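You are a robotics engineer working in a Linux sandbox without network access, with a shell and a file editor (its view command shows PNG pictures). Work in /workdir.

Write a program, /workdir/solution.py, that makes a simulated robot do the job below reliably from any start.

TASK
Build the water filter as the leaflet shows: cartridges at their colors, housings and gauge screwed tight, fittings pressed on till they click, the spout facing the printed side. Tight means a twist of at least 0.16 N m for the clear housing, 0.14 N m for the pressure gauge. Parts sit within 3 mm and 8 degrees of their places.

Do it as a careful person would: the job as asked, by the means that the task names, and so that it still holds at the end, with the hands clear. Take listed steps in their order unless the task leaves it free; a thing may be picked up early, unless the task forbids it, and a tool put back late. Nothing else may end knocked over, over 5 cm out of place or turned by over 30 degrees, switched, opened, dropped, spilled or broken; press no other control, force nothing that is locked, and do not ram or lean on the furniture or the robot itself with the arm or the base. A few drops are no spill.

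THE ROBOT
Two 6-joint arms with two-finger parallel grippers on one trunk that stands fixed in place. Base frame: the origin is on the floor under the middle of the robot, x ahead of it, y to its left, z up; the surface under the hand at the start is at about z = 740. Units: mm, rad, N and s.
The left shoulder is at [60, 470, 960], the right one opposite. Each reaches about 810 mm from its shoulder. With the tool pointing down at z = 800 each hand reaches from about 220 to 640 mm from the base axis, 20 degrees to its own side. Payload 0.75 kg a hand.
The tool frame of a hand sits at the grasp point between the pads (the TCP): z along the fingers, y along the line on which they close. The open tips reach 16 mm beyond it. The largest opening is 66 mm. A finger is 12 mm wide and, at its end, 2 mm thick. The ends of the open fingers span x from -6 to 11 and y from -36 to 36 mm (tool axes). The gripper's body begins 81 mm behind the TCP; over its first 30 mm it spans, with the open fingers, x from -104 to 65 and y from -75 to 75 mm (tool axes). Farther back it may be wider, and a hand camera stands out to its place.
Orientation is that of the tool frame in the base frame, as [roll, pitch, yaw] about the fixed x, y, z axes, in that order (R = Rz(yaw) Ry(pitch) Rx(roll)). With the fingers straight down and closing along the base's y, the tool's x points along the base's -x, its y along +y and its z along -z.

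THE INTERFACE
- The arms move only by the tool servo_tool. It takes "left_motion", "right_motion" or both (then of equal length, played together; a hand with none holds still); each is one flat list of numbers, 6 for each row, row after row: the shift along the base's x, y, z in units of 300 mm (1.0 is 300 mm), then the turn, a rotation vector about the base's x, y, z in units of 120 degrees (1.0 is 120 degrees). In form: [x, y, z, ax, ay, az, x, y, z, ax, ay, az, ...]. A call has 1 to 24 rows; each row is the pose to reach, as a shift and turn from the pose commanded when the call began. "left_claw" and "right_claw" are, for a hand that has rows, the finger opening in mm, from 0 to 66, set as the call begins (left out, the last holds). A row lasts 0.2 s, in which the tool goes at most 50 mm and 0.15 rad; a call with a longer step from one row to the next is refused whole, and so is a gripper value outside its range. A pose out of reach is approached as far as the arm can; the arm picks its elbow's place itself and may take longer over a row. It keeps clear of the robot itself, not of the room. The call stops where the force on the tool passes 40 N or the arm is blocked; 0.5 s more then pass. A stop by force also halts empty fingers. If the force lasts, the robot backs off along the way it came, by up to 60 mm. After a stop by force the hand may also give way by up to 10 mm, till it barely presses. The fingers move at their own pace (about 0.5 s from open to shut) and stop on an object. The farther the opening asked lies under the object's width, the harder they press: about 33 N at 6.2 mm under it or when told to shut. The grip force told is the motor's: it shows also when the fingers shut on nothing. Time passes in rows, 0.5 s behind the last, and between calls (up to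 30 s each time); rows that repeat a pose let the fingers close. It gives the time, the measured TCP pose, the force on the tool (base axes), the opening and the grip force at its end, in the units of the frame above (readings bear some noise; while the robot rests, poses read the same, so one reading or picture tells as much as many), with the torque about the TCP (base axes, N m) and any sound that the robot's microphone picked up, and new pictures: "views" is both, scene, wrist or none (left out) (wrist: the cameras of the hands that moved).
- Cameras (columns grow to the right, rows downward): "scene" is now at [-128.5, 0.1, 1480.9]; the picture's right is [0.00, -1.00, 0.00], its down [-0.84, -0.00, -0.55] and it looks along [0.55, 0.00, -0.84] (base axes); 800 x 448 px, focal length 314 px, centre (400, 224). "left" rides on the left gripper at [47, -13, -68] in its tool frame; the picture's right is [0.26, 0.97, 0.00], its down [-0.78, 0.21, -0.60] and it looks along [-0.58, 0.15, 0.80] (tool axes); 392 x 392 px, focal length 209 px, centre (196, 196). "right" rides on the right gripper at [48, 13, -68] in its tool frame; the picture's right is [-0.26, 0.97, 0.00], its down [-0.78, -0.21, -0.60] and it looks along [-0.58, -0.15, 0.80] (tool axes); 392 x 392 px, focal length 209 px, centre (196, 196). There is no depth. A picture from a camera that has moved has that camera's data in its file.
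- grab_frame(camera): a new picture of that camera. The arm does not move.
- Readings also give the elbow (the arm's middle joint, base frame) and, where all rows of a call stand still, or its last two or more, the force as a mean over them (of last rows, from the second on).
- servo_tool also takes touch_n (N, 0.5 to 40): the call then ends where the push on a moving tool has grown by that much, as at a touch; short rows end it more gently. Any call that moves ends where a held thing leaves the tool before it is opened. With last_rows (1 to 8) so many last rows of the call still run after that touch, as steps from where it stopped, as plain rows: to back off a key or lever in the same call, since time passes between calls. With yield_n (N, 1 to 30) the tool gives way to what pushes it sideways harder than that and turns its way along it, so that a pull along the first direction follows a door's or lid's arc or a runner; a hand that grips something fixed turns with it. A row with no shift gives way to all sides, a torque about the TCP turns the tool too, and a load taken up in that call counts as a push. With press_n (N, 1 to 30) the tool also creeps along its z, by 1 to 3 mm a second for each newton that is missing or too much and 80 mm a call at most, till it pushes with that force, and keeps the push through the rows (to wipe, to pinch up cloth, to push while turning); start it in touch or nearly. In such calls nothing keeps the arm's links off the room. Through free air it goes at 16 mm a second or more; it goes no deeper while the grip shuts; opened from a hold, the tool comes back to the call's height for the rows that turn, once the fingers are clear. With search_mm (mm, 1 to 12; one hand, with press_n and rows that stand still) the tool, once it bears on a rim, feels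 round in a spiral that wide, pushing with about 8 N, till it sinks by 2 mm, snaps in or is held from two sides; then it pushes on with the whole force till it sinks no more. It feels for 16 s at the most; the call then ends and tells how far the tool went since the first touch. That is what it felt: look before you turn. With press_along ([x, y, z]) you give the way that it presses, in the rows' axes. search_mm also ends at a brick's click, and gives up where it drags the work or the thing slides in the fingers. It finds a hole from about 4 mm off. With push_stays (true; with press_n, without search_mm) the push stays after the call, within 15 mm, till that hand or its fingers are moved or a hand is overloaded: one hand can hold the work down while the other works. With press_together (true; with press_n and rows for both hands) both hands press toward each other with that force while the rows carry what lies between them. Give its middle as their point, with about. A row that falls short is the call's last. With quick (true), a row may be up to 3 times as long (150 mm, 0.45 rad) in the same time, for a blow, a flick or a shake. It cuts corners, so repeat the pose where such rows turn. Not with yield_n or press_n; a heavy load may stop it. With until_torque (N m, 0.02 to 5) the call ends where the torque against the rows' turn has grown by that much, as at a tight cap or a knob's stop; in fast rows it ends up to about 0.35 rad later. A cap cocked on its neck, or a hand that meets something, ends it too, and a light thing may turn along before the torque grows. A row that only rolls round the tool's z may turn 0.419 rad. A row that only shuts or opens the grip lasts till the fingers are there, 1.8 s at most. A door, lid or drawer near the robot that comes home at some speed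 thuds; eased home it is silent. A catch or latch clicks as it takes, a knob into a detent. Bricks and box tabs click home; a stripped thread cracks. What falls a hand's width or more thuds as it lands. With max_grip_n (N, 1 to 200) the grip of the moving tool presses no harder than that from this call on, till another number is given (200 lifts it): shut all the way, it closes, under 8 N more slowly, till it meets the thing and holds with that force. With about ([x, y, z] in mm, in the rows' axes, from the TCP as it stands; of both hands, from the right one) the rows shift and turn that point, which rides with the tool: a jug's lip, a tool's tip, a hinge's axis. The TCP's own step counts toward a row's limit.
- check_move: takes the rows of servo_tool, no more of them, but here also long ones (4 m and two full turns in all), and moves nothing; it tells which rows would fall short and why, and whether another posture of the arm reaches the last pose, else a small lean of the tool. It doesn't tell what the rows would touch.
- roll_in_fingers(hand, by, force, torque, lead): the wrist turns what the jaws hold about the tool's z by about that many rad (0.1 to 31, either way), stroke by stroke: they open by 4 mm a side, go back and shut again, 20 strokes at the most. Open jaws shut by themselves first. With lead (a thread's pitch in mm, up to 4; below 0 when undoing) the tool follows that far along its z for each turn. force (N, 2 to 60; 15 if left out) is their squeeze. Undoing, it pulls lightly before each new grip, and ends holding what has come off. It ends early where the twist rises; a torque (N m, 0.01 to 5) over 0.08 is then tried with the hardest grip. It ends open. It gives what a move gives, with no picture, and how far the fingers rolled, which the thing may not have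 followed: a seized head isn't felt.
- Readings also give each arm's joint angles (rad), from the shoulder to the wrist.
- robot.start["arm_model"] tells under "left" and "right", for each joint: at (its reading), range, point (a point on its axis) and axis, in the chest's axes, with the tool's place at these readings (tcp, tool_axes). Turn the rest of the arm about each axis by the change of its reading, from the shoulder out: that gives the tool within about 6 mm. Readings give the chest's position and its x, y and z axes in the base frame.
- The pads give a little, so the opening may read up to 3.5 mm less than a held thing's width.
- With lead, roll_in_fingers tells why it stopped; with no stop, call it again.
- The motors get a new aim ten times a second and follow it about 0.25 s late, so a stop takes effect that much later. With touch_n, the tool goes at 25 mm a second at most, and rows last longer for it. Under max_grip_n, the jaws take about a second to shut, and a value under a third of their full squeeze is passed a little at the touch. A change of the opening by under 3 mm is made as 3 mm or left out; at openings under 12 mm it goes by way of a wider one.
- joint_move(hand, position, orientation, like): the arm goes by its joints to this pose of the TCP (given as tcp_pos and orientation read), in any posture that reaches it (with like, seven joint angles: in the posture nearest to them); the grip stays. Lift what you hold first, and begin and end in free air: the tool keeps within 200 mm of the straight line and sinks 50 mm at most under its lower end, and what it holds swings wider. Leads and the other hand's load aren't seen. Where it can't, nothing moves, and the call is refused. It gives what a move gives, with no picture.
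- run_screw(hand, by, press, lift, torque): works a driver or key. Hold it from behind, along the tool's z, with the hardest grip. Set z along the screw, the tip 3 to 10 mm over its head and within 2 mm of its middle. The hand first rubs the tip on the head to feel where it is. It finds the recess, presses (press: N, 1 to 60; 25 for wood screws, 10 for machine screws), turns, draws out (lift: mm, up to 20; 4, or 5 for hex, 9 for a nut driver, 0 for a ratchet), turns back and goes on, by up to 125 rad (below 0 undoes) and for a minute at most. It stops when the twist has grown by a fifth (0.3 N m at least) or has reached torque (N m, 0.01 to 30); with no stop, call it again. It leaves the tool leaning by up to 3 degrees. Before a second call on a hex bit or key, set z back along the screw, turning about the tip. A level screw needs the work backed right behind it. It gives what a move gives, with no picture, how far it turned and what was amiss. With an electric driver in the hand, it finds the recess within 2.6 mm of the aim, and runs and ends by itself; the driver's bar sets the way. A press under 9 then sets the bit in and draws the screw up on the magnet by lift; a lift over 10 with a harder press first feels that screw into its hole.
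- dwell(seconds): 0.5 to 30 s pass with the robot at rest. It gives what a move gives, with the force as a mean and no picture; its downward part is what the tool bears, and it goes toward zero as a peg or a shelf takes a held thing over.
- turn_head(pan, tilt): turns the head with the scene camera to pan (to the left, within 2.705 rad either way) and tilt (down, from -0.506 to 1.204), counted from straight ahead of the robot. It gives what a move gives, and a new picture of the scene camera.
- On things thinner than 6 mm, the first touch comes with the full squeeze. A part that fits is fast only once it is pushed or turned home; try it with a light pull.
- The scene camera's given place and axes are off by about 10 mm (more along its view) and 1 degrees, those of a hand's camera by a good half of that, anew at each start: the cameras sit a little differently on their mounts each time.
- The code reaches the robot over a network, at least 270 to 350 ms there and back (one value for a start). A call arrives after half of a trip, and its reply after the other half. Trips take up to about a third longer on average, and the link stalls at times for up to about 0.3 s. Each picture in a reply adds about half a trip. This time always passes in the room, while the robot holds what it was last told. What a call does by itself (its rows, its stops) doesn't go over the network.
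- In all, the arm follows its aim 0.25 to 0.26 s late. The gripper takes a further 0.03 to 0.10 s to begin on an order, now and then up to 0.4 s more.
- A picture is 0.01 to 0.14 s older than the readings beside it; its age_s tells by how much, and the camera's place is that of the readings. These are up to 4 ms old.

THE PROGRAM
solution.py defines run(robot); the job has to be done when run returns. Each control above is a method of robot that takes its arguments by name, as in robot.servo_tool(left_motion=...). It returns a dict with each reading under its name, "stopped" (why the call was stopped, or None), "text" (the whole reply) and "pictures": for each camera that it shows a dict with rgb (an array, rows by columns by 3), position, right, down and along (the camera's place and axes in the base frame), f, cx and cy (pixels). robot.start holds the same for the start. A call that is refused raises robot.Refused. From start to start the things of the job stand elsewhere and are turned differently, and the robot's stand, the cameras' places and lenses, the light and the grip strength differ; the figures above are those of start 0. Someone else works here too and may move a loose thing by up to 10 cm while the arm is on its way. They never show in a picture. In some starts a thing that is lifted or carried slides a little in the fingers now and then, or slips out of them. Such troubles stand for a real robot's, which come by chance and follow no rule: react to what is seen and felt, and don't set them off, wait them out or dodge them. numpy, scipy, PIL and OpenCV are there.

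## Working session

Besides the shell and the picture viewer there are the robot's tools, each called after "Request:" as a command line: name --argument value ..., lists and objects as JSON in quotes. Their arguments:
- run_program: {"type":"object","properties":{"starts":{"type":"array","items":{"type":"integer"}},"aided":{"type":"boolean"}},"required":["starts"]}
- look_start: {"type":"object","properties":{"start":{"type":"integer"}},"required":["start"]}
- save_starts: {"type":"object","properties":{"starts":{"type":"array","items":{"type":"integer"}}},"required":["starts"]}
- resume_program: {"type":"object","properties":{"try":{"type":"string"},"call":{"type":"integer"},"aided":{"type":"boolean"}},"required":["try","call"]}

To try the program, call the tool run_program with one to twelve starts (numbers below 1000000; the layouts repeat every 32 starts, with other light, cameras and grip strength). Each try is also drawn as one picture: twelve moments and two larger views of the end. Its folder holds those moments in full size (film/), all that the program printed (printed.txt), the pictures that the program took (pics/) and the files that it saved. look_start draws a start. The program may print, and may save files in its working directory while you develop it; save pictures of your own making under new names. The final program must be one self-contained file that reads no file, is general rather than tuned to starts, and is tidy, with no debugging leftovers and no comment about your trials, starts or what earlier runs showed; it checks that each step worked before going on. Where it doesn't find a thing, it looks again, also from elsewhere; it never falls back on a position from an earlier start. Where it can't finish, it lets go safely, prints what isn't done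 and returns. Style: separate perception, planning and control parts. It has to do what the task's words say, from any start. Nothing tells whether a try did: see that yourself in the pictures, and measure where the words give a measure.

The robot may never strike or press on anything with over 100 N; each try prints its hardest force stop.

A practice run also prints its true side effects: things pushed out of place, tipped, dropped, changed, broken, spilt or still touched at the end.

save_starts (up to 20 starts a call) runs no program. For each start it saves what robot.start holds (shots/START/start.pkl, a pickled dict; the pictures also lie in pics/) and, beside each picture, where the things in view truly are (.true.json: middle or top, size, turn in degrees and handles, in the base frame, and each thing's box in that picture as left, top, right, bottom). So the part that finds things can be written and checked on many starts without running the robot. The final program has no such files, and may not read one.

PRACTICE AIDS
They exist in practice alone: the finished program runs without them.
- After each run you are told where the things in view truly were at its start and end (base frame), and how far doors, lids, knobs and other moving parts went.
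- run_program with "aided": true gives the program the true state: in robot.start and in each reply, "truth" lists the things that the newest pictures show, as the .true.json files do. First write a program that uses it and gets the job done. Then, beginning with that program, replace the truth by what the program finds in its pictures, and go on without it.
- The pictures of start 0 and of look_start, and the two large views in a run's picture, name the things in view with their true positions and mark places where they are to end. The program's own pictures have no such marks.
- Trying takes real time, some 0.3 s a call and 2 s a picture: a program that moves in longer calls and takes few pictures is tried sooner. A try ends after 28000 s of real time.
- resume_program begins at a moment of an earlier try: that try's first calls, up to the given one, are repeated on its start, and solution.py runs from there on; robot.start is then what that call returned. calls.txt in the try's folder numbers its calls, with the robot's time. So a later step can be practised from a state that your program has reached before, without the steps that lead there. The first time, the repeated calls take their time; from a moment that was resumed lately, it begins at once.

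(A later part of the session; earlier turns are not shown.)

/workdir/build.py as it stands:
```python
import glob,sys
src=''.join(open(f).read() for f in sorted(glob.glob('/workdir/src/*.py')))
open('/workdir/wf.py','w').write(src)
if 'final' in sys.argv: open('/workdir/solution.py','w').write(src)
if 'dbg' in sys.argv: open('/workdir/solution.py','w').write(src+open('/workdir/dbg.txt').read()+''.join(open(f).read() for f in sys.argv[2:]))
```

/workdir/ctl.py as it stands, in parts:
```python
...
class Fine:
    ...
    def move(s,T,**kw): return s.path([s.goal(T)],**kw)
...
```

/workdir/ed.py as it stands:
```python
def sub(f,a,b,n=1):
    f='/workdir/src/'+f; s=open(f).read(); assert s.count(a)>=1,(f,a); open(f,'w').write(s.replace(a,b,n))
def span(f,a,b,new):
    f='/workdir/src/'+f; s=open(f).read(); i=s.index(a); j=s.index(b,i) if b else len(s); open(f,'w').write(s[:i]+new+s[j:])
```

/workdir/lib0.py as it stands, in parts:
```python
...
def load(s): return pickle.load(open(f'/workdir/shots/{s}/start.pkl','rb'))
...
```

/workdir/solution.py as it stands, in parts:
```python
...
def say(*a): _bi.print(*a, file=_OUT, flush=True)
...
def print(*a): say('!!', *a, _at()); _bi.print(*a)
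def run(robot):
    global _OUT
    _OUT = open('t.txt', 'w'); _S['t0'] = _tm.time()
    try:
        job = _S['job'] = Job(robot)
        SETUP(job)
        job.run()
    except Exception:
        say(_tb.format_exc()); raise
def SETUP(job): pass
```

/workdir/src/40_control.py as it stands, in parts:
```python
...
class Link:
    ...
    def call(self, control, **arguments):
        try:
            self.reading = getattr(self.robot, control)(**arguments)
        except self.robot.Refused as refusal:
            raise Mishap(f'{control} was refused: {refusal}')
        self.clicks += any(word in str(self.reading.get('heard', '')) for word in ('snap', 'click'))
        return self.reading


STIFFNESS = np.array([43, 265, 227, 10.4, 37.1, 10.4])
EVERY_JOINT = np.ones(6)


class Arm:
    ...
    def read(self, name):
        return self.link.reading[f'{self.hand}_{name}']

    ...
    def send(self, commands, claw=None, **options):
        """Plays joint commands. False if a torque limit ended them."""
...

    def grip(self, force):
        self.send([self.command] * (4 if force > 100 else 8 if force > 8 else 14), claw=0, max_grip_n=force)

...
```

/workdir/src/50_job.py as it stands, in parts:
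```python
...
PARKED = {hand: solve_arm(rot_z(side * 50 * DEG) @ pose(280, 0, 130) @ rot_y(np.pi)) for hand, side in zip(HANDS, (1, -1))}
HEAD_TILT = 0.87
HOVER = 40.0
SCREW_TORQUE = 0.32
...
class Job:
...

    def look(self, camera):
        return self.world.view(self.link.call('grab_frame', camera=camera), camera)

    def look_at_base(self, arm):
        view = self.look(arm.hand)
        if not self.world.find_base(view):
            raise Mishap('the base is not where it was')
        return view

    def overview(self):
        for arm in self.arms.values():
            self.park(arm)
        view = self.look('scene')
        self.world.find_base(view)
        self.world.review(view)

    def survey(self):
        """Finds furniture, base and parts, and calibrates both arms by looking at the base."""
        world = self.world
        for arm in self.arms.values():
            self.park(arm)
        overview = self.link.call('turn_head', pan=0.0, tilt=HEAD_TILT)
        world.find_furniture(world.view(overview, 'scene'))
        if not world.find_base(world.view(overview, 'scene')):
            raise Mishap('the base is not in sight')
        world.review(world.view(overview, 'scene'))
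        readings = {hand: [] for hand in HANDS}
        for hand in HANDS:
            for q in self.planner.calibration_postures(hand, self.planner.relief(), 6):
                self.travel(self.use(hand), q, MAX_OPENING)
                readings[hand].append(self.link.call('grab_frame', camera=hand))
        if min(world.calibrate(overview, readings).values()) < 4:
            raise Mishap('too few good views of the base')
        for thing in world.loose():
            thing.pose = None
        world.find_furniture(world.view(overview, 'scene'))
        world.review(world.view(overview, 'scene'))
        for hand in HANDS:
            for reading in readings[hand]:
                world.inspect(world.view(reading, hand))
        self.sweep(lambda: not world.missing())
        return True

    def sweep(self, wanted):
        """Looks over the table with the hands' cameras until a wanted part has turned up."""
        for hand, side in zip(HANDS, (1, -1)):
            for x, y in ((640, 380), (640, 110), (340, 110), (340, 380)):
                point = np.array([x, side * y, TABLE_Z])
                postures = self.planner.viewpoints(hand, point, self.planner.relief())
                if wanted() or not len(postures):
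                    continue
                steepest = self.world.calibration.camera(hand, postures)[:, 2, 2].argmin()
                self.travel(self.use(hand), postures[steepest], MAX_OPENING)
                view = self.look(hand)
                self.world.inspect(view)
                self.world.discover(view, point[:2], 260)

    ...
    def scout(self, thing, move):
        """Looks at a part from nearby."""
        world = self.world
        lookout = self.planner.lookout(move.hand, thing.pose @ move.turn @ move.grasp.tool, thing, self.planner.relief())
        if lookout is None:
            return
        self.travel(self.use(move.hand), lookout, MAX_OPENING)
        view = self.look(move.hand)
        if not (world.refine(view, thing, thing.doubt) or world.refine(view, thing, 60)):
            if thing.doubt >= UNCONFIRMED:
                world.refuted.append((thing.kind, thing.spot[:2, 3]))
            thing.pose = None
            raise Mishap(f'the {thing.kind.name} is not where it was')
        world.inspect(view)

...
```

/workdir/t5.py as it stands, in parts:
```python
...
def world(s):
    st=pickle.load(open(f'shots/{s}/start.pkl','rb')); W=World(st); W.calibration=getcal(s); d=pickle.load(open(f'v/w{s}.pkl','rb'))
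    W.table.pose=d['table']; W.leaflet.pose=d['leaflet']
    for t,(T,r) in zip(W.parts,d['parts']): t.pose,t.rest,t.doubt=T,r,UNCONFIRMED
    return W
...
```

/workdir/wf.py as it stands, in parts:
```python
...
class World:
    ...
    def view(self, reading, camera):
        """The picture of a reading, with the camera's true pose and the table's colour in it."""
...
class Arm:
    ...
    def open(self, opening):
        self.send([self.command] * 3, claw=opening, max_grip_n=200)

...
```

Request:
run_program --starts '[0,8]' --aided true

```text
start 0: the program crashed; ended at 32 s after 7 calls; force stops 0; side effects: none; picture: runs/025_start0/film.png
truly, at the start (base frame, mm): filter base middle [432.0, 57.0, 775.0], turned -90.0 degrees; rubber seal middle [306.0, 459.0, 744.0], turned -147.0 degrees; white cartridge middle [601.0, 367.0, 785.0], turned 104.0 degrees; blue centering cap middle [289.0, 189.0, 748.0], turned -48.0 degrees; rubber seal middle [408.0, 413.0, 744.0], turned 44.0 degrees; black cartridge middle [635.0, 476.0, 785.0], turned 85.0 degrees; blue centering cap middle [351.0, 335.0, 748.0], turned -115.0 degrees; rubber seal middle [271.0, 365.0, 744.0], turned 120.0 degrees; orange cartridge middle [609.0, 170.0, 785.0], turned -153.0 degrees; blue centering cap middle [513.0, 328.0, 748.0], turned 21.0 degrees; inlet elbow middle [235.0, 102.0, 749.0], turned -106.0 degrees; red port cap middle [288.0, 48.0, 749.0], turned -126.0 degrees; green flow knob middle [309.0, -224.0, 751.0], turned -172.0 degrees; pressure gauge middle [396.0, -260.0, 756.0], turned 146.0 degrees; clear housing middle [599.0, -63.0, 768.0], turned 103.0 degrees; clear housing middle [666.0, -195.0, 768.0], turned -10.0 degrees
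truly, at the end (base frame, mm): filter base middle [432.0, 57.0, 775.0], turned -90.0 degrees; rubber seal middle [306.0, 459.0, 744.0], turned -147.0 degrees; white cartridge middle [601.0, 367.0, 785.0], turned 104.0 degrees; blue centering cap middle [289.0, 189.0, 748.0], turned -48.0 degrees; rubber seal middle [408.0, 413.0, 744.0], turned 44.0 degrees; black cartridge middle [635.0, 476.0, 785.0], turned 85.0 degrees; blue centering cap middle [351.0, 335.0, 748.0], turned -115.0 degrees; rubber seal middle [271.0, 365.0, 744.0], turned 120.0 degrees; orange cartridge middle [609.0, 170.0, 785.0], turned -153.0 degrees; blue centering cap middle [513.0, 328.0, 748.0], turned 21.0 degrees; inlet elbow middle [235.0, 102.0, 749.0], turned -106.0 degrees; red port cap middle [288.0, 48.0, 749.0], turned -126.0 degrees; green flow knob middle [309.0, -224.0, 751.0], turned -172.0 degrees; pressure gauge middle [396.0, -260.0, 756.0], turned 146.0 degrees; clear housing middle [599.0, -63.0, 768.0], turned 103.0 degrees; clear housing middle [666.0, -195.0, 768.0], turned -10.0 degrees
Traceback (most recent call last):
  File "solution.py", line 2150, in run
    job.run()
    ~~~~~~~^^
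  File "solution.py", line 1673, in run
    self.persist(self.survey, 3)
    ~~~~~~~~~~~~^^^^^^^^^^^^^^^^
  File "solution.py", line 1687, in persist
    if step():
       ~~~~^^
  File "solution.py", line 1764, in survey
    self.travel(self.use(hand), q, MAX_OPENING)
                ~~~~~~~~^^^^^^
  File "solution.py", line 1732, in use
    self.park(self.arms[HANDS[hand == HANDS[0]]])
    ~~~~~~~~~^^^^^^^^^^^^^^^^^^^^^^^^^^^^^^^^^^^^
  File "solution.py", line 1727, in park
    if not self.is_parked(arm):
           ~~~~~~~~~~~~~~^^^^^
  File "solution.py", line 1724, in is_parked
    return np.abs(arm.q - PARKED[arm.hand]).max() < 0.1
                  ^^^^^
  File "solution.py", line 1417, in q
    return joint_reading(self.link.reading, self.hand)
  File "solution.py", line 710, in joint_reading
    given = np.delete(reading[hand + '_joint angles'], 2) * JOINT_SIGN[hand]
                      ~~~~~~~^^^^^^^^^^^^^^^^^^^^^^^^
KeyError: 'right_joint angles'

start 8: the program crashed; ended at 31 s after 7 calls; force stops 0; side effects: none; picture: runs/025_start8/film.png
truly, at the start (base frame, mm): filter base middle [491.0, 57.0, 775.0], turned 69.0 degrees; rubber seal middle [566.0, 282.0, 744.0], turned 41.0 degrees; white cartridge middle [485.0, 462.0, 785.0], turned -145.0 degrees; blue centering cap middle [317.0, 204.0, 748.0], turned -58.0 degrees; rubber seal middle [355.0, 334.0, 744.0], turned 176.0 degrees; black cartridge middle [580.0, 454.0, 785.0], turned 36.0 degrees; blue centering cap middle [272.0, 131.0, 748.0], turned 2.0 degrees; rubber seal middle [353.0, 537.0, 744.0], turned -151.0 degrees; orange cartridge middle [536.0, 380.0, 785.0], turned -95.0 degrees; blue centering cap middle [450.0, 577.0, 748.0], turned 34.0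 degrees; inlet elbow middle [323.0, -194.0, 749.0], turned -139.0 degrees; red port cap middle [456.0, -394.0, 749.0], turned -125.0 degrees; green flow knob middle [253.0, 49.0, 751.0], turned -13.0 degrees; pressure gauge middle [392.0, -188.0, 756.0], turned 56.0 degrees; clear housing middle [489.0, -167.0, 805.0], turned 11.0 degrees; clear housing middle [639.0, -219.0, 768.0], turned -177.0 degrees
truly, at the end (base frame, mm): filter base middle [491.0, 57.0, 775.0], turned 69.0 degrees; rubber seal middle [566.0, 282.0, 744.0], turned 41.0 degrees; white cartridge middle [485.0, 462.0, 785.0], turned -145.0 degrees; blue centering cap middle [317.0, 204.0, 748.0], turned -58.0 degrees; rubber seal middle [355.0, 334.0, 744.0], turned 176.0 degrees; black cartridge middle [580.0, 454.0, 785.0], turned 36.0 degrees; blue centering cap middle [272.0, 131.0, 748.0], turned 2.0 degrees; rubber seal middle [353.0, 537.0, 744.0], turned -151.0 degrees; orange cartridge middle [536.0, 380.0, 785.0], turned -95.0 degrees; blue centering cap middle [450.0, 577.0, 748.0], turned 34.0 degrees; inlet elbow middle [323.0, -194.0, 749.0], turned -139.0 degrees; red port cap middle [456.0, -394.0, 749.0], turned -125.0 degrees; green flow knob middle [253.0, 49.0, 751.0], turned -13.0 degrees; pressure gauge middle [392.0, -188.0, 756.0], turned 56.0 degrees; clear housing middle [489.0, -167.0, 805.0], turned 11.0 degrees; clear housing middle [639.0, -219.0, 768.0], turned -177.0 degrees
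Traceback (most recent call last):
  File "solution.py", line 2150, in run
    job.run()
    ~~~~~~~^^
  File "solution.py", line 1673, in run
    self.persist(self.survey, 3)
    ~~~~~~~~~~~~^^^^^^^^^^^^^^^^
  File "solution.py", line 1687, in persist
    if step():
       ~~~~^^
  File "solution.py", line 1764, in survey
    self.travel(self.use(hand), q, MAX_OPENING)
                ~~~~~~~~^^^^^^
  File "solution.py", line 1732, in use
    self.park(self.arms[HANDS[hand == HANDS[0]]])
    ~~~~~~~~~^^^^^^^^^^^^^^^^^^^^^^^^^^^^^^^^^^^^
  File "solution.py", line 1727, in park
    if not self.is_parked(arm):
           ~~~~~~~~~~~~~~^^^^^
  File "solution.py", line 1724, in is_parked
    return np.abs(arm.q - PARKED[arm.hand]).max() < 0.1
                  ^^^^^
  File "solution.py", line 1417, in q
    return joint_reading(self.link.reading, self.hand)
  File "solution.py", line 710, in joint_reading
    given = np.delete(reading[hand + '_joint angles'], 2) * JOINT_SIGN[hand]
                      ~~~~~~~^^^^^^^^^^^^^^^^^^^^^^^^
KeyError: 'right_joint angles'
```

```bash
cd /workdir && wc -l src/* | tail -1; python3 - <<'E'
import pickle
r,s=pickle.load(open('runs/025_start0/p002.pkl','rb')); print(list(r), r['text'][:600], list(r['pictures']['left']), r['pictures']['left']['age_s'])
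E
cat runs/025_start0/calls.txt | cut -c1-200
```

```text
  2076 total
['stopped', 'text', 'taken', 'truth', 'pictures'] taken ['position', 'right', 'down', 'along', 'f', 'cx', 'cy', 'age_s', 'rgb'] 0.042
1 0.9 s joint_move
2 2.0 s joint_move
3 6.3 s servo_tool
4 11.4 s servo_tool
5 12.8 s turn_head
6 31.5 s servo_tool
7 31.9 s grab_frame
```

```bash
cd /workdir && python3 - <<'E'
from ed import *
sub('50_job.py','''    def look(self, camera):
        return self.world.view(self.link.call('grab_frame', camera=camera), camera)
''','''    def look(self, arm):
        return self.world.view(arm.photograph(), arm.hand)
''')
sub('50_job.py','self.look(arm.hand)','self.look(arm)',9)
sub('50_job.py',"view = self.look('scene')","view = self.world.view(self.link.overview(), 'scene')")
sub('50_job.py',"self.link.call('turn_head', pan=0.0, tilt=HEAD_TILT)","self.link.overview()")
sub('50_job.py',"self.link.call('grab_frame', camera=hand)","self.arms[hand].photograph()")
sub('50_job.py',"self.look(hand)","self.look(self.arms[hand])")
sub('50_job.py',"self.look(move.hand)","self.look(self.arms[move.hand])")
sub('50_job.py',"HEAD_TILT = 0.87\n","")
sub('40_control.py','''        return self.reading


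STIFF''','''        return self.reading

    def overview(self):
        return self.call('turn_head', pan=0.0, tilt=0.87)


STIFF''')
sub('40_control.py','''    def grip(self''','''    def photograph(self):
        self.send([self.command], views='wrist')
        return self.link.reading

    def grip(self''')
s=open('dbg.txt').read().replace("say(_tb.format_exc()); raise","say(_tb.format_exc()); _bi.print('CRASH')"); open('dbg.txt','w').write(s)
E
python3 build.py dbg
```

```text
(no output)
```

Request:
run_program --starts '[0]' --aided true

```text
start 0: the program ran to its end; ended at 2278 s after 1369 calls; force stops 0; side effects: none; picture: runs/026_start0/film.png
truly, at the start (base frame, mm): filter base middle [432.0, 57.0, 775.0], turned -90.0 degrees; rubber seal middle [306.0, 459.0, 744.0], turned -147.0 degrees; white cartridge middle [601.0, 367.0, 785.0], turned 104.0 degrees; blue centering cap middle [289.0, 189.0, 748.0], turned -48.0 degrees; rubber seal middle [408.0, 413.0, 744.0], turned 44.0 degrees; black cartridge middle [635.0, 476.0, 785.0], turned 85.0 degrees; blue centering cap middle [351.0, 335.0, 748.0], turned -115.0 degrees; rubber seal middle [271.0, 365.0, 744.0], turned 120.0 degrees; orange cartridge middle [609.0, 170.0, 785.0], turned -153.0 degrees; blue centering cap middle [513.0, 328.0, 748.0], turned 21.0 degrees; inlet elbow middle [235.0, 102.0, 749.0], turned -106.0 degrees; red port cap middle [288.0, 48.0, 749.0], turned -126.0 degrees; green flow knob middle [309.0, -224.0, 751.0], turned -172.0 degrees; pressure gauge middle [396.0, -260.0, 756.0], turned 146.0 degrees; clear housing middle [599.0, -63.0, 768.0], turned 103.0 degrees; clear housing middle [666.0, -195.0, 768.0], turned -10.0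 degrees
truly, at the end (base frame, mm): filter base middle [392.0, 64.0, 775.0], turned -107.0 degrees; white cartridge middle [445.0, 140.0, 834.0], turned 72.0 degrees; blue centering cap middle [418.0, 56.0, 882.0], turned -50.0 degrees; black cartridge middle [419.0, 55.0, 834.0], turned 38.0 degrees; blue centering cap middle [394.0, -29.0, 882.0], turned 17.0 degrees; orange cartridge middle [394.0, -28.0, 834.0], turned 174.0 degrees; inlet elbow middle [388.0, 204.0, 781.0], turned -105.0 degrees; red port cap middle [350.0, 77.0, 776.0], turned -157.0 degrees; green flow knob middle [332.0, 17.0, 777.0], turned -159.0 degrees; pressure gauge middle [368.0, 136.0, 782.0], turned 36.0 degrees; clear housing middle [599.0, -63.0, 768.0], turned 103.0 degrees; clear housing middle [666.0, -195.0, 768.0], turned -10.0 degrees; clear housing middle [444.0, 140.0, 832.0], turned -102.0 degrees; chrome spout middle [409.0, -370.0, 752.0], turned -150.0 degrees
Trying again: the red port cap does not go on
Trying again: the rubber seal of stage 1 does not go on
Trying again: stopped in row 1 (left hand): the held thing left the tool; the commanded pose is now the measured one
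Trying again: no hand can take the clear housing
Trying again: no hand can take the clear housing
Trying again: no hand can take the clear housing
Trying again: no hand can take the clear housing
Trying again: no hand can take the clear housing
Trying again: no hand can take the clear housing
Trying again: no hand can take the clear housing
Trying again: no hand can take the clear housing
Trying again: no hand can take the clear housing
Trying again: no hand can take the clear housing
Trying again: no hand can take the clear housing
Trying again: no hand can take the clear housing
Trying again: no hand can take the clear housing
Trying again: no hand can take the clear housing
Giving up: too many tries
Not done: clear housing of stage 2, clear housing of stage 3, spout
```

```bash
cd /workdir; cut -c1-170 runs/026_start0/t.txt | head -90; wc -l runs/026_start0/t.txt
```

```text
    base p1 share 0.99 n214 moved [ 1.  -8.2 -0. ] est-true [-10.1   4.4] 0.5
    discover p1 []
  calibrated {'left': 6, 'right': 6} [32 p13 59s]
    discover p13 []
    refine p13 green flow knob r25 share 1.00 n48 [ 314.  -225.8] rest 0 est-true [-0.5 -1.3  0. ] tilt 0/0
    refine p13 red port cap r25 share 1.00 n21 [293.5  47.5] rest 0 est-true [ 0.  -0.   0.5] tilt 0/0
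    refine p13 inlet elbow r25 share 0.81 n47 [237.2  93.3] rest 2 est-true [-3.1 -8.2  1.6] tilt 91/90
    refine p13 blue cap r25 share 1.00 n59 [519.8 328.2] rest 0 est-true [1.4 0.7 0.5] tilt 0/0
    refine p13 clear housing r25 share 0.94 n109 [604.1 -64.7] rest 1 est-true [-0.3 -1.2  0.8] tilt 90/90
    refine p13 pressure gauge r25 share 0.92 n93 [ 400.9 -260.6] rest 0 est-true [-0.6 -0.1  0.2] tilt 0/0
    refine p13 blue cap r25 share 1.00 n27 [295.7 189.1] rest 0 est-true [1.3 0.6 0.5] tilt 0/0
    refine p13 blue cap r25 share 0.98 n42 [357.6 335.2] rest 0 est-true [1.2 0.7 0.5] tilt 0/0
    base p14 share 0.99 n213 moved [ 0.  -0.4 -0. ] est-true [ 5.1 -0.5] 0.1
  drag left [437.1  56.5] [398.7  66. ] turn -20 lean 10 [34 p14 79s]
    base p15 share 0.98 n439 moved [-0.2 -0.5  0. ] est-true [ 4.6 -0.3] 0.1
    glide left -0.9 [ 0.3  0.3  0.9 -0.1 -0.3  0.1] F -0.3 [41 p15 85s]
    gripped w 47.2 err [ 0.1 -0.1  1.1 -0.3 -0.5  0.2] q [-46.  52.  61.   3.  60.  -0.] [42 p15 86s]
    dragged [ 0.4 -1.5  0.   0.   0.  -0.9] [64 p15 108s]
    base p16 share 1.00 n221 moved [2.6 1.2 3.9] est-true [ 5.4 -0.7] 0.1
STEP inlet elbow  [67 p16 112s]
    base p17 share 0.99 n220 moved [ 0. -0.  0.] est-true [ 5.3 -0.7] 0.1
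    refine p18 inlet elbow r2 share 0.99 n87 [236.9  93.5] rest 2 est-true [-2.5 -8.2  1.6] tilt 91/90
    refine p18 red port cap r2 share 0.98 n42 [292.7  47.8] rest 0 est-true [0.1 0.1 0.5] tilt 0/0
  pick inlet elbow left cost 8.2 grasp 172 w 38.4 lean 20>20 to [472.4 585.2] rest 2 [71 p18 124s]
    refine p19 inlet elbow r5 share 1.00 n94 [237.1  93.6] rest 2 est-true [-2.3 -8.1  1.6] tilt 91/90
    glide left -1.0 [ 1.4 -1.1  1.  -0.1 -0.1  0.3] F 1.6 [80 p19 130s]
    gripped w 37.0 err [-0.2 -1.3 -1.  -0.3  0.1 -0.2] q [-58.  40.  93. -12.  65. -34.] [84 p19 133s]
    measure p20 inlet elbow share 0.89 n93 [-0.1  1.6 -0.1  0.8 -0.4  0.1] est-true [-6.5  1.9  3.4] tilt 92/89
    glide left 3.6 [-0.6 -1.2 -3.6  0.2  0.1 -0.2] F 3.5 [91 p20 142s]
STEP inlet elbow  [94 p20 144s]
    base p21 share 0.99 n220 moved [-0. -0.  0.] est-true [ 5.3 -0.7] 0.1
    refine p22 inlet elbow r5 share 0.81 n59 [475.5 595.5] rest 2 est-true [-6.1 -4.4  1.6] tilt 91/90
    refine p22 rubber seal r25 share 0.84 n16 [412.  403.3] rest 0 est-true [-0.6 -9.4  0.5] tilt 0/0
  pick inlet elbow left cost 4.7 grasp 179 w 38.4 lean 50>40 to [475. 600.] rest 0 [100 p22 157s]
    refine p23 inlet elbow r5 share 0.66 n55 [475.5 595.6] rest 2 est-true [-6.1 -4.3  1.6] tilt 91/90
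    glide left 0.1 [-0.4 -0.7 -0.1 -0.2  0.4 -0.8] F -0.8 [112 p23 166s]
    gripped w 37.3 err [-0.  -0.5  0.2  0.2 -0.1 -0.3] q [ 31.  60.  65. -32.  95. 142.] [114 p23 169s]
    measure p24 inlet elbow share 0.72 n76 [ 0.1  0.   3.4  2.8 -0.6 -1. ] est-true [ 9.7 -3.8 -0.1] tilt 1/2
    glide left 2.1 [-0.3 -0.7 -2.1 -0.6  1.1 -0.4] F 5.0 [124 p24 187s]
STEP inlet elbow  [127 p24 190s]
    base p25 share 0.99 n220 moved [-0. -0.  0.] est-true [ 5.3 -0.7] 0.1
    refine p26 inlet elbow r5 share 0.91 n71 [476.4 602.2] rest 0 est-true [10.8 -2.5 -0.1] tilt 0/0
    refine p26 black cartridge r25 share 0.79 n52 [644.5 472.1] rest 0 est-true [ 4.9 -3.6  0. ] tilt 0/0
  pick inlet elbow left cost 0.0 grasp 115 w 21.2 lean 0>0 to [391.2 194.8] rest None [131 p26 198s]
    refine p27 inlet elbow r5 share 0.91 n77 [476.3 602.2] rest 0 est-true [10.8 -2.5 -0.1] tilt 0/0
    glide left -0.8 [ 1.7  0.2  0.8  0.2 -0.5 -0.3] F -0.2 [135 p27 202s]
    gripped w 19.5 err [-1.2 -0.6  0.5 -0.3  0.   0.3] q [16. 35. 98.  3. 49. 36.] [137 p27 204s]
    base p28 share 0.97 n222 moved [-0.4  0.  -0. ] est-true [ 5.5 -0.3] 0.1
    measure p28 inlet elbow share 0.82 n79 [-0.8 -0.   2.  -0.1  2.3  0.1] est-true [-2.  -8.5 -0.3] tilt 0/2
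    enter left -0.4 [ 0.2 -0.1  4.4  0.1 -0.4 -0.4] F 0.7 q [-42.  30.  98.   5.  55.  65.] [156 p28 233s]
    glide left 0.5 [ 0.3  0.  -0.5 -0.3 -0.4 -0. ] F 2.8 [159 p28 238s]
      heard snap
    press True dz -1.1 F 14.9 [162 p28 244s]
    base p29 share 0.98 n420 moved [ 0.1 -0.   0. ] est-true [ 5.4 -0.4] 0.1
    measure p29 inlet elbow share 0.85 n74 [-0.2 -0.1 -0.  -0.7  1.3  1.4] est-true [-2.  -8.4 -0.2] tilt 0/1
STEP red port cap  [166 p29 250s]
    base p30 share 1.00 n212 moved [0.2 0.  0. ] est-true [ 5.4 -0.6] 0.1
    refine p31 red port cap r1 share 1.00 n45 [292.8  48.2] rest 0 est-true [-0.6  0.6  0.5] tilt 0/0
  pick red port cap left cost 0.5 grasp 3 w 20.04826894736544 lean 0>0 to [355.3  76.2] rest None [172 p31 263s]
    refine p32 red port cap r5 share 0.96 n46 [292.7  48. ] rest 0 est-true [-0.7  0.4  0.5] tilt 0/0
    glide left 0.4 [-0.3 -0.8 -0.4 -0.1  0.1 -0.1] F 0.7 [179 p32 270s]
    gripped w 18.5 err [-0.1 -1.  -0.  -0.1  0.1 -0.1] q [-61.  42.  85.   3.  55. -46.] [180 p32 272s]
    base p33 share 0.99 n271 moved [-0.1 -0.3 -0.1] est-true [ 5.1 -0.4] -0.0
    measure p33 red port cap share 0.98 n45 [ 0.4 -0.  -0.3  0.1  0.4  0. ] est-true [ 0.1 -0.2 -0.2] tilt 0/0
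    enter left 2.1 [-0.6  0.4  1.9 -0.1 -0.1  0.1] F 4.7 q [-54.  40.  81.   3.  61.  -6.] [189 p33 288s]
    base p34 share 0.96 n285 moved [ 0.2 -0.4  0. ] est-true [ 4.7 -0.4] -0.0
    measure p34 red port cap share 0.94 n45 [ 0.   0.1 -0.1  0.2  0.5  0. ] est-true [ 0.  -0.6 -0.6] tilt 0/1
    enter left 2.2 [-0.6 -0.5  1.8 -0.2 -0.  -0.1] F 4.7 q [-54.  39.  82.   3.  60.  -6.] [207 p34 312s]
    base p35 share 0.98 n281 moved [0.1 0.1 0. ] est-true [ 4.7 -0.5] 0.0
    measure p35 red port cap share 0.94 n44 [-0.   0.   0.   0.1  0.1  0.1] est-true [ 0.4 -0.6 -0. ] tilt 1/0
    enter left 3.3 [-0.3 -0.   0.7  0.2 -0.  -0. ] F 5.4 q [-54.  39.  82.   2.  60.  -6.] [228 p35 338s]
    base p36 share 0.98 n294 moved [-0. -0. -0.] est-true [ 4.7 -0.4] 0.0
    measure p36 red port cap share 0.94 n45 [ 0.   0.  -0.1  0.1  0.3  0. ] est-true [ 0.1 -0.4 -0.6] tilt 1/0
    enter left 2.1 [-1.1 -0.3  1.9 -0.1  0.3  0. ] F 4.3 q [-54.  39.  83.   3.  59.  -6.] [247 p36 365s]
    base p37 share 0.99 n271 moved [0.1 0.1 0. ] est-true [ 4.8 -0.5] 0.0
    measure p37 red port cap share 0.94 n45 [-0.  -0.  -0.   0.   0.1  0. ] est-true [ 0.  -0.6 -0. ] tilt 1/0
    enter left 2.6 [ 0.7  0.3  1.4 -0.2 -0.1 -0.3] F 4.2 q [-54.  39.  83.   3.  59.  -6.] [262 p37 383s]
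    base p38 share 0.98 n282 moved [-0.1 -0.1  0. ] est-true [ 4.7 -0.5] 0.0
    measure p38 red port cap share 0.91 n43 [ 0.1  0.   0.   0.  -0.5  0. ] est-true [-0.  -0.3  0.3] tilt 1/0
    enter left 2.6 [ 0.7 -1.2  1.4 -0.6 -0.   0.1] F 5.8 q [-54.  39.  81.   3.  61.  -6.] [277 p38 398s]
    measure p39 red port cap share 0.92 n44 [ 0.1  0.  -0.2 -0.  -0.6  0.1] est-true [0.9 0.3 0.2] tilt 1/1
    glide left 1.9 [-0.5 -0.  -1.9 -0.1  0.2 -0.1] F 7.4 [287 p39 410s]
!! Trying again: the red port cap does not go on [290 p39 412s]
STEP red port cap  [295 p39 418s]
    base p40 share 1.00 n213 moved [-0.   0.5  0. ] est-true [ 5.2 -0.6] 0.1
    refine p41 red port cap r5 share 0.96 n43 [293.9  47.9] rest 0 est-true [0.2 0.3 0.5] tilt 0/0
  pick red port cap left cost 0.5 grasp 3 w 20.04826894736544 lean 0>0 to [355.1  76.3] rest None [299 p41 425s]
    refine p42 red port cap r5 share 0.96 n46 [293.9  47.9] rest 0 est-true [0.1 0.4 0.5] tilt 0/0
    glide left -0.4 [ 0.9 -0.9  0.4 -0.2 -0.1 -0.1] F 0.9 [306 p42 431s]
    gripped w 18.5 err [-1.7 -0.2  0.3 -0.1  0.1  0.1] q [-61.  43.  84.   3.  55. -46.] [309 p42 434s]
386 runs/026_start0/t.txt
```

```bash
cd /workdir && tail -n +91 runs/026_start0/t.txt | grep -v "base p.*share 0.9\|base p.*share 1.0\|refine.*share 0.[89]\|refine.*share 1" | sed 's/  */ /g; s/est-true/E/; s/share //' | cut -c1-130 | head -190
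```

```text
 measure p43 red port cap 0.96 n48 [ 1. 0. 0.6 0. -0.7 -0.1] E [-0.5 -0.3 0.4] tilt 0/1
 enter left -0.1 [ 0.5 -0.1 4.1 -0.3 -0.4 -0.2] F 1.6 q [-54. 41. 79. 3. 63. -6.] [331 p43 466s]
 glide left 0.5 [-0.4 0.5 -0.5 -0.2 -0.1 -0.1] F 6.6 [335 p43 472s]
 heard snap
 press True dz -0.8 F 14.9 [338 p43 479s]
 measure p44 red port cap 0.94 n46 [ 0.1 0.1 -0.1 0.5 -0.1 0. ] E [-0.1 -0.2 -0.6] tilt 0/1
STEP green flow knob [342 p44 485s]
 pick green flow knob right cost 0.0 grasp 3 w 31.67626493683739 lean 0>0 to [337. 17.] rest None [347 p46 497s]
 glide left -0.6 [ 0.5 -0. 0.6 0.1 -0. 0.1] F 0.6 [354 p47 504s]
 gripped w 30.4 err [-1. -0.7 0.5 -0.1 -0. -0.1] q [ 44. 26. 118. -1. 39. 1.] [355 p47 506s]
 measure p48 green flow knob 0.91 n69 [ 1.1 -0.1 0.8 -0.1 -0.6 0.1] E [-0.2 -0.5 0.7] tilt 0/0
 enter left 4.3 [-0.4 -1.3 -0.3 -0.3 0. -0.1] F 5.1 q [61. 55. 50. -1. 78. 5.] [364 p48 523s]
 measure p49 green flow knob 0.86 n63 [-0.2 -0. -0.1 -0.1 0.6 -0.1] E [-0.6 0. 0.9] tilt 2/1
 enter left 0.2 [ 0.7 1.2 3.8 0.2 0.3 -0.3] F 0.8 q [61. 55. 52. -2. 76. 5.] [388 p49 559s]
 glide left 1.0 [ 0.1 0.2 -1. 0.3 -0.3 -0. ] F 4.8 [390 p49 563s]
 heard snap
 press True dz -0.9 F 13.3 [393 p49 568s]
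 measure p50 green flow knob 0.94 n64 [ 0.2 -0.2 0.3 -0. -0.4 0. ] E [-0.4 -0.5 0.3] tilt 0/0
STEP pressure gauge [397 p50 574s]
 refine p52 pressure gauge r2 0.78 n85 [ 398.7 -261.3] rest 0 E [-2.1 -0.5 0.2] tilt 0/0
 pick pressure gauge right cost 2.5 grasp 6 w 40.09653789473088 lean 30>30 to [373.1 135.5] rest None [403 p52 587s]
 refine p53 pressure gauge r5 0.75 n90 [ 399. -261.3] rest 0 E [-1.9 -0.5 0.2] tilt 0/0
 glide left 0.5 [ 0.6 -0.8 -0.5 0. -0.1 -0.2] F 1.5 [408 p53 591s]
 gripped w 38.3 err [-0.7 -0.2 -0.3 0.1 -0.1 0. ] q [ 23. 43. 86. 17. 79. -148.] [412 p53 595s]
 measure p54 pressure gauge 0.83 n109 [-1.4 0.4 0.9 0.5 0.8 -0.5] E [0.1 0.3 0. ] tilt 0/1
 enter left 0.5 [ 1.3 0.8 3.5 0.3 -0.5 0.1] F -0.7 q [64. 60. 44. -5. 48. 10.] [424 p54 616s]
 glide left -1.2 [ 0.9 0.6 1.2 0.5 -0.3 0. ] F 1.6 [425 p54 618s]
 measure p55 pressure gauge 0.83 n90 [-0. 0.3 -1.4 -0.5 -1.3 -0. ] E [ 0.5 0.4 -1.1] tilt 0/1
STEP pressure gauge part [429 p55 625s]
 STOP stopped in row 3 (left hand): the torque grew by the amount asked; the commanded pose is n
 tighten True tw 0.34 M 0.23 turn 0.3 total 3.01 [495 p56 789s]
 measure p57 pressure gauge 0.96 n115 [-0.1 -0.4 -1.2 -0.1 2.2 0. ] E [ 0.9 -0.1 -0.9] tilt 0/1
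STEP rubber seal of stage 1 [498 p57 794s]
 refine p59 white cartridge r25 0.78 n62 [609.8 365.4] rest 0 E [ 4.2 -0.6 0. ] tilt 0/0
 pick rubber seal left cost 0.5 grasp 3 w 30 lean 0>0 to [449.1 139.1] rest None [502 p59 804s]
 glide left -0.3 [ 1.3 -0.7 0.3 -0.1 -0.1 -0.2] F -0.2 [515 p60 815s]
 gripped w 28.4 err [-1.1 2.3 1. 0.3 0.2 0.3] q [-10. 27. 117. 2. 37. 6.] [519 p60 823s]
 measure p61 rubber seal 1.00 n63 [ 1.3 0.3 -0.4 0. -1.7 -0.5] E [ 1.3 -0.6 -0.7] tilt 1/3
 enter left -4.5 [ 3. -3.1 8.5 -1.1 -1.5 -0.2] F -0.9 q [-41. 43. 70. 3. 72. 6.] [549 p61 871s]
 glide left 17.3 [ 2.7 -2.9 -17.3 -1. -1.4 -0.2] F 7.8 [550 p61 872s]
 measure p62 rubber seal 0.93 n54 [ 1.1 0.1 4.3 0.1 -4. -0.2] E [0.1 0.9 1. ] tilt 35/3
 enter left 9.3 [-1.6 1.5 -5.3 0.1 0.5 -0. ] F 4.5 q [-42. 45. 65. 3. 77. 5.] [563 p62 895s]
 measure p63 rubber seal 0.95 n56 [-0.1 0. 0.6 0.1 -2.3 -0. ] E [0.3 0.9 1.5] tilt 30/3
 enter left 10.0 [-3. 2.2 -6. 0.2 0.7 0.5] F 4.3 q [-41. 48. 60. 4. 81. 6.] [585 p63 929s]
 measure p64 rubber seal 1.00 n61 [ 0.3 0.1 0.2 0. -1.6 0. ] E [1. 0.9 1. ] tilt 25/3
 enter left 7.7 [-1.5 0.8 -3.7 -0. -0.1 -0.1] F 4.3 q [-42. 49. 59. 3. 84. 5.] [601 p64 950s]
 measure p65 rubber seal 1.00 n60 [ 0.1 0. -0.1 0. -1.1 0. ] E [0.5 0.9 1. ] tilt 22/2
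 enter left 0.1 [ 0.8 -0.1 3.9 -0.2 -0.4 -0. ] F 1.5 q [-41. 50. 58. 3. 85. 5.] [618 p65 969s]
 glide left 20.6 [ 0.3 -1.2 -20.6 -0.4 -0.3 0.1] F 8.1 [620 p65 971s]
 measure p66 rubber seal 1.00 n60 [ 0.1 0. -0. -0.1 -1.3 -0.1] E [0.2 0.9 1.5] tilt 20/1
 enter left 7.6 [-0.8 0.6 -3.6 -0. -0.1 -0.1] F 4.0 q [-42. 52. 54. 4. 88. 5.] [642 p66 1000s]
 measure p67 rubber seal 1.00 n61 [-0. -0. 0.2 0. -0.6 -0. ] E [0.7 1.2 2.1] tilt 18/1
 glide left 8.4 [-1. 1. -8.4 0.4 0.2 0.2] F 5.6 [651 p67 1016s]
!! Trying again: the rubber seal of stage 1 does not go on [654 p67 1020s]
STEP rubber seal of stage 1 [658 p67 1023s]
 pick rubber seal left cost 0.5 grasp 3 w 30 lean 0>0 to [449.7 138.9] rest None [661 p69 1027s]
 glide left -0.7 [ 2.6 -0.8 0.7 -0.3 -0.4 -0.3] F 1.0 [669 p70 1031s]
 gripped w 28.4 err [-2. 0.1 -0.1 -0.1 0.2 0.4] q [-10. 27. 117. 3. 38. -9.] [671 p70 1033s]
 measure p71 rubber seal 1.00 n62 [ 0.8 0.3 -0.4 0.1 -1.9 -0.6] E [ 1.6 -0. -0.8] tilt 0/2
 enter left 0.3 [-0.1 -1.6 3.7 -0.1 -0.7 -0.2] F 4.6 q [-41. 43. 70. 2. 72. 6.] [695 p71 1053s]
 glide left 13.5 [ -0.8 0. -13.5 -0.5 -0.3 0.3] F 4.5 [698 p71 1055s]
 measure p72 rubber seal 1.00 n65 [-0.3 -0.1 2.5 -0.1 -3.8 0.1] E [0.6 0.2 0.8] tilt 9/4
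 enter left 1.8 [ 0.7 -0.5 2.2 -0.4 -0.3 0.2] F 5.2 q [-42. 46. 64. 3. 78. 6.] [721 p72 1073s]
 measure p73 rubber seal 1.00 n65 [ 0.2 -0. -0.1 -0. -2.3 0.1] E [ 0.8 -0.4 0.4] tilt 6/2
 enter left 3.8 [-0.8 0.4 0.2 0. -0.1 -0. ] F 5.3 q [-41. 48. 60. 4. 82. 6.] [733 p73 1082s]
 measure p74 rubber seal 1.00 n66 [ 0.1 -0. -0.2 -0. -1.8 -0.1] E [ 0.3 0.4 -0.2] tilt 3/2
 enter left 0.4 [-0.9 -0.6 3.6 0. -0.4 -0.2] F 2.0 q [-42. 50. 58. 4. 84. 5.] [758 p74 1101s]
 glide left -0.5 [ 0.2 -0.3 0.5 -0.5 0. 0.4] F 0.4 [766 p74 1107s]
 measure p75 rubber seal 1.00 n64 [-0.6 0.6 -0.1 0.1 -0.4 -0. ] E [ 0.3 0.3 -0.6] tilt 0/0
STEP rubber seal of stage 2 [770 p75 1110s]
 pick rubber seal left cost 0.6 grasp 3 w 30 lean 0>0 to [424. 54.8] rest None [775 p77 1117s]
 glide left -0.4 [ 0.1 -0.6 0.4 -0.4 -0.1 -0.4] F 0.9 [786 p78 1122s]
 gripped w 27.1 err [-2.3 -0.8 0.6 -0.3 0.4 -0.1] q [ -3. 16. 141. 3. 25. -4.] [787 p78 1124s]
 measure p79 rubber seal 0.90 n57 [ 0.6 0.2 -0.7 0.1 -1.2 -0.5] E [ 1.2 -0.8 -1.6] tilt 0/1
 enter left 0.1 [ 0.7 -0.6 3.9 -0.8 -0.3 0.3] F 5.5 q [-50. 52. 52. 3. 79. -2.] [812 p79 1144s]
 glide left 21.7 [ 0.5 -0.4 -21.7 -0.6 -0.5 0.4] F 7.9 [813 p79 1145s]
 measure p80 rubber seal 1.00 n65 [-0.3 -0.1 1.7 -0. -3.1 0.1] E [-0.1 -0.6 -0.1] tilt 6/3
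 enter left 1.4 [ 1.1 -0.8 2.6 -0. -0.7 -0.1] F 4.9 q [-49. 55. 46. 2. 85. -2.] [840 p80 1165s]
 glide left -0.8 [ 0.2 -0.3 0.8 0.1 -0.1 0.1] F 1.4 [848 p80 1172s]
 measure p81 rubber seal 1.00 n66 [ 0.2 0.9 -0.3 -0.7 0.2 -0. ] E [ 0.6 0.2 -0.8] tilt 0/1
STEP rubber seal of stage 3 [852 p81 1175s]
 pick rubber seal left cost 0.9 grasp 2 w 30 lean 10>10 to [398.3 -29.4] rest None [857 p83 1182s]
 glide left 0.0 [ 1.4 -1.7 -0. -0.5 -0.4 0.2] F -0.4 [865 p84 1186s]
 gripped w 28.4 err [ 4.1 -2. 0.8 0.1 -0.9 -0.1] q [-25. 19. 136. -1. 38. -6.] [869 p84 1190s]
 measure p85 rubber seal 1.00 n49 [ 0.1 0.3 -0.5 0.2 -0.8 0.8] E [-0.7 0.5 -0.3] tilt 3/3
 enter left -10.2 [ 1.5 -3.1 14.2 -2.3 -1.1 -0.4] F 1.5 q [ -55. 55. 48. -1. 70. -156.] [890 p85 1207s]
 STOP stopped in row 1 (left hand): the held thing left the tool; the commanded pose is now the 
 measure p86 rubber seal FAIL 
 measure p86 rubber seal FAIL 
 glide left 1.2 [ 1.2 -0.5 -1.2 -0.5 -0.4 -0.9] F 30.4 [903 p86 1221s]
!! Trying again: stopped in row 1 (left hand): the held thing left the tool; the commanded pose is now the measured one [906 p86 1
STEP rubber seal of stage 3 [910 p86 1226s]
 pick rubber seal left cost 0.9 grasp 2 w 30 lean 10>10 to [398.5 -29.4] rest None [913 p88 1229s]
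 glide left -1.1 [ 3.7 -3.3 1.1 -0.2 -0.6 -0.2] F 1.3 [919 p89 1233s]
 gripped w 28.1 err [-2.5 1.5 -0.7 0.2 0.5 0.1] q [-27. 18. 137. 4. 36. 2.] [923 p89 1236s]
 measure p90 rubber seal 1.00 n57 [ 1.9 0.2 -1.2 0.1 -0.7 -0.2] E [-0.5 0.1 -1.4] tilt 1/1
 enter left -3.0 [ 0.9 -1.9 7. -0.8 -0.3 -0.3] F -2.3 q [ -55. 53. 51. -1. 69. -157.] [944 p90 1258s]
 glide left -3.8 [ 0.3 -0.3 3.8 -0.6 -0.3 -0.2] F -0.1 [948 p90 1262s]
 measure p91 rubber seal 1.00 n67 [-0.4 -0.3 -0.5 -0.3 -0.4 -0. ] E [-0.2 0.1 -1. ] tilt 0/0
STEP white cartridge of stage 1 [952 p91 1265s]
 pick white cartridge left cost 0.0 grasp 3 w 39.69557251578357 lean 0>0 to [449.9 138.8] rest None [957 p93 1272s]
 glide left -2.5 [ 1. -2.6 2.5 0.2 -0.2 -0. ] F 0.1 [963 p94 1276s]
 gripped w 38.9 err [-0.1 0.9 -0.4 -0.3 -0.3 0. ] q [-12. 52. 53. 3. 78. 4.] [967 p94 1278s]
 measure p95 white cartridge 0.96 n96 [ 0.8 -0.7 3.5 -0.6 0.1 0.1] E [ 0.2 -0.5 0.8] tilt 1/1
 enter left -4.8 [ 1.9 -1.4 8.8 -0.4 -0.4 -0.4] F -4.9 q [-41. 37. 69. 3. 77. 6.] [985 p95 1299s]
 glide left -1.0 [ 0.5 -0.8 1. -0.6 -0.6 -0.3] F 1.2 [987 p95 1302s]
 measure p96 white cartridge 1.00 n55 [ 0. 0. 1.7 0. -0.2 -0. ] E [-0.5 0.1 1.7] tilt 0/0
STEP black cartridge of stage 2 [991 p96 1306s]
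 pick black cartridge left cost 0.2 grasp 4 w 39.69557251578357 lean 10>10 to [424.2 54.7] rest None [995 p98 1313s]
 glide left -2.8 [ 3.1 2.5 2.8 0.2 -0.9 0.6] F -0.4 [1002 p99 1317s]
 gripped w 38.9 err [-1.4 0.2 -0.1 -0.1 -0.2 0.1] q [-0. 49. 59. 3. 64. 0.] [1006 p99 1319s]
 measure p100 black cartridge 0.98 n102 [0.1 0.3 1.6 0.1 0.5 0.2] E [ 0.4 -0.7 -0.1] tilt 0/1
 enter left -3.3 [ 1. -0. 7.3 0. -0.2 -0.4] F -3.2 q [-50. 38. 68. 3. 66. -2.] [1026 p100 1342s]
 glide left -1.0 [-0. 0. 1. -0.4 0. -0.5] F -1.0 [1029 p100 1345s]
 measure p101 black cartridge 0.94 n118 [ 0.5 0.6 -0.3 -0.5 0.4 -0. ] E [ 0.5 -0.2 -0.3] tilt 0/1
STEP orange cartridge of stage 3 [1033 p101 1349s]
 pick orange cartridge left cost 1.0 grasp 5 w 39.69557251578357 lean 20>20 to [398.4 -29.5] rest None [1038 p103 1357s]
 glide left -0.6 [ 1.2 -1.8 0.6 -0.1 -0.3 -0.1] F -0.1 [1044 p104 1361s]
 gripped w 38.9 err [-1. 1. 0. -0.1 0.2 -0.1] q [-29. 53. 52. 2. 56. 2.] [1048 p104 1363s]
 measure p105 orange cartridge 0.85 n150 [-0.3 0. 1.1 -0.1 0.8 -0.1] E [ 0.1 -0.2 -0.1] tilt 0/1
 enter left -0.0 [ 1.7 -0.3 4. -0.3 -0.5 0.2] F 0.4 q [-56. 42. 62. -0. 58. 8.] [1060 p105 1375s]
 glide left -0.5 [-0.2 -0.2 0.5 -0.2 -0.3 -0.3] F -1.3 [1065 p105 1383s]
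 measure p106 orange cartridge 0.95 n132 [-0.1 0.4 0. -0.4 0.4 -0. ] E [-0.2 -0.8 0. ] tilt 0/1
STEP blue cap of stage 1 [1069 p106 1387s]
 pick blue cap left cost 0.5 grasp 3 w 22 lean 0>0 to [449.9 138.9] rest None [1074 p108 1395s]
 glide left -0.7 [ 1.1 -0.4 0.7 0.1 -0.4 0.4] F 0.7 [1083 p109 1400s]
 gripped w 20.5 err [-1.1 -0.1 1.1 -0. 0. 0. ] q [-18. 42. 84. 3. 56. -2.] [1086 p109 1403s]
 measure p110 blue cap 0.86 n83 [ 1.4 -0. 0.9 0.1 -1.2 -0. ] E [-0.7 0.1 0.2] tilt 0/1
 measure p110 white cartridge FAIL 
 enter left 0.4 [ 1.3 -0.9 3.6 -0.5 -0.5 -0. ] F -0.8 q [-41. 37. 65. 3. 82. 6.] [1095 p110 1416s]
 measure p111 blue cap 0.98 n89 [-0.1 0.4 -0.1 -0.2 -1.3 -0. ] E [-0. 0.2 0.9] tilt 0/1
STEP blue cap of stage 2 [1099 p111 1421s]
 pick blue cap left cost 0.6 grasp 3 w 22 lean 0>0 to [424.2 54.5] rest None [1103 p113 1428s]
 glide left -1.4 [ 0.9 -2.2 1.4 -0.3 -0.7 0. ] F -0.1 [1108 p114 1432s]
 gripped w 19.8 err [-0.9 1.5 -0.4 0.2 0. 0. ] q [-51. 26. 115. 3. 40. -5.] [1112 p114 1435s]
 measure p115 blue cap 0.79 n73 [-0.2 -0.1 0.6 0.1 -0.9 -0.2] E [-0.3 0.2 0.6] tilt 1/2
 measure p115 black cartridge 0.98 n44 [ 0.1 -0. 0. -0.1 -0.1 -0. ] E [ 0.6 -0.2 -0.3] tilt 0/1
 enter left -0.7 [ 2.4 -1.8 4.7 -0.8 -0.8 -0.1] F -0.4 q [-49. 49. 43. 3. 92. -2.] [1128 p115 1459s]
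 measure p116 blue cap 0.96 n91 [ 0.2 -0.3 0.1 0.4 -1. 0. ] E [-0.6 -0.2 0.1] tilt 0/1
STEP blue cap of stage 3 [1132 p116 1467s]
 pick blue cap left cost 1.1 grasp 2 w 22 lean 10>10 to [398.5 -29.6] rest None [1136 p118 1475s]
 glide left -0.1 [ 1.1 -0.7 0.1 0.1 -0.5 0.4] F 1.3 [1141 p119 1479s]
 gripped w 19.8 err [-0.1 0.3 0.8 0.1 -0.1 0. ] q [-26. 26. 117. 4. 49. 4.] [1143 p119 1481s]
 measure p120 blue cap 0.97 n78 [ 0.1 0. 0.6 0.2 -0.1 0.3] E [-0.8 0.4 0.4] tilt 1/1
 measure p120 orange cartridge 0.86 n19 [-0.1 -0. 0. 0. -0.1 -0. ] E [-0.5 -0.6 0. ] tilt 0/1
 enter left -1.1 [ 1.2 -0.6 5.1 -1.1 -0.5 0. ] F -0.7 q [ -55. 52. 39. -1. 83. -157.] [1170 p120 1512s]
 measure p121 blue cap 0.99 n90 [ 0.1 0.2 -0.4 -1.3 0.1 -0. ] E [-0.8 0.4 -0.4] tilt 0/1
STEP clear housing of stage 1 [1174 p121 1521s]
 refine p123 clear housing r25 0.78 n160 [ 580.3 -383.3] rest 1 E [-2.2 -1.7 0.8] tilt 90/90
 pick clear housing right cost 5.2 grasp 17 w 57.6 lean 40>50 to [280. 225.] rest 0 [1179 p123 1536s]
 refine p124 clear housing r5 0.74 n127 [ 580.6 -383.4] rest 1 E [-2. -1.8 0.8] tilt 90/90
 glide left 0.5 [ 0.6 -0.1 -0.5 -0.1 -0.2 -0. ] F -0.0 [1185 p124 1542s]
 gripped w 55.4 err [-1.7 0.4 -0.6 0. 0.3 0.3] q [-10. 40. 98. 59. 47. 67.] [1186 p124 1543s]
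 measure p125 clear housing 0.73 n149 [-2.2 -0.1 -0.2 -0.1 0.1 0. ] E [ 0.2 0.9 -0.1] tilt 0/1
 glide left 2.6 [ 0.3 -0.4 -2.6 -0.2 0.2 0. ] F 3.7 [1207 p125 1571s]
STEP clear housing of stage 1 [1210 p125 1575s]
 pick clear housing left cost 0.1 grasp 12 w 57.6 lean 0>0 to [449.9 138.6] rest None [1215 p127 1589s]
 glide left -0.4 [ 0.2 0.4 0.4 -0. 0. 0.3] F -1.0 [1220 p128 1594s]
 gripped w 54.8 err [ 0.3 0.3 0.6 -0. 0. 0.3] q [-49. 7. 121. 3. 55. -3.] [1221 p128 1595s]
 measure p129 clear housing 0.62 n83 [ 1.2 0. -0.9 -0.1 -0.8 0.2] E [ 0.6 -1.4 -0.8] tilt 1/1
 enter left -4.9 [ 0.9 -0.1 8.9 -1. -0.9 0.1] F -2.5 q [-41. 38. 44. 3. 102. 7.] [1248 p129 1638s]
 glide left 0.0 [ 0.4 1. -0. 0.2 0.5 -0. ] F -9.2 [1274 p129 1691s]
 measure p130 clear housing 1.00 n69 [ 0. 0. -1.4 -0.1 0.1 0. ] E [ 0.5 -0.2 -1.5] tilt 0/0
STEP clear housing of stage 1 part [1278 p130 1700s]
 STOP stopped in row 2 (left hand): the torque grew by the amount asked; the commanded pose is n
 tighten True tw 0.38 M 0.35 turn 0.1 total 2.98 [1351 p131 2002s]
 measure p132 clear housing 1.00 n70 [ 0.1 0. -0.7 0.1 0. -0. ] E [ 0.4 -0.3 -1.3] tilt 0/0
STEP clear housing of stage 2 [1354 p132 2006s]
!! Trying again: no hand can take the clear housing [1356 p133 2012s]
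STEP clear housing of stage 2 [1356 p133 2012s]
!! Trying again: no hand can take the clear housing [1357 p134 2017s]
STEP clear housing of stage 2 [1357 p134 2017s]
!! Trying again: no hand can take the clear housing [1358 p135 2023s]
STEP clear housing of stage 2 [1358 p135 2023s]
!! Trying again: no hand can take the clear housing [1359 p136 2029s]
STEP clear housing of stage 2 [1359 p136 2029s]
!! Trying again: no hand can take the clear housing [1360 p137 2035s]
STEP clear housing of stage 2 [1360 p137 2035s]
!! Trying again: no hand can take the clear housing [1361 p138 2041s]
STEP clear housing of stage 2 [1361 p138 2041s]
!! Trying again: no hand can take the clear housing [1362 p139 2048s]
STEP clear housing of stage 2 [1362 p139 2048s]
!! Trying again: no hand can take the clear housing [1363 p140 2055s]
STEP clear housing of stage 2 [1363 p140 2055s]
!! Trying again: no hand can take the clear housing [1364 p141 2063s]
STEP clear housing of stage 2 [1364 p141 2063s]
!! Trying again: no hand can take the clear housing [1365 p142 2072s]
STEP clear housing of stage 2 [1365 p142 2072s]
!! Trying again: no hand can take the clear housing [1366 p143 2080s]
STEP clear housing of stage 2 [1366 p143 2080s]
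```

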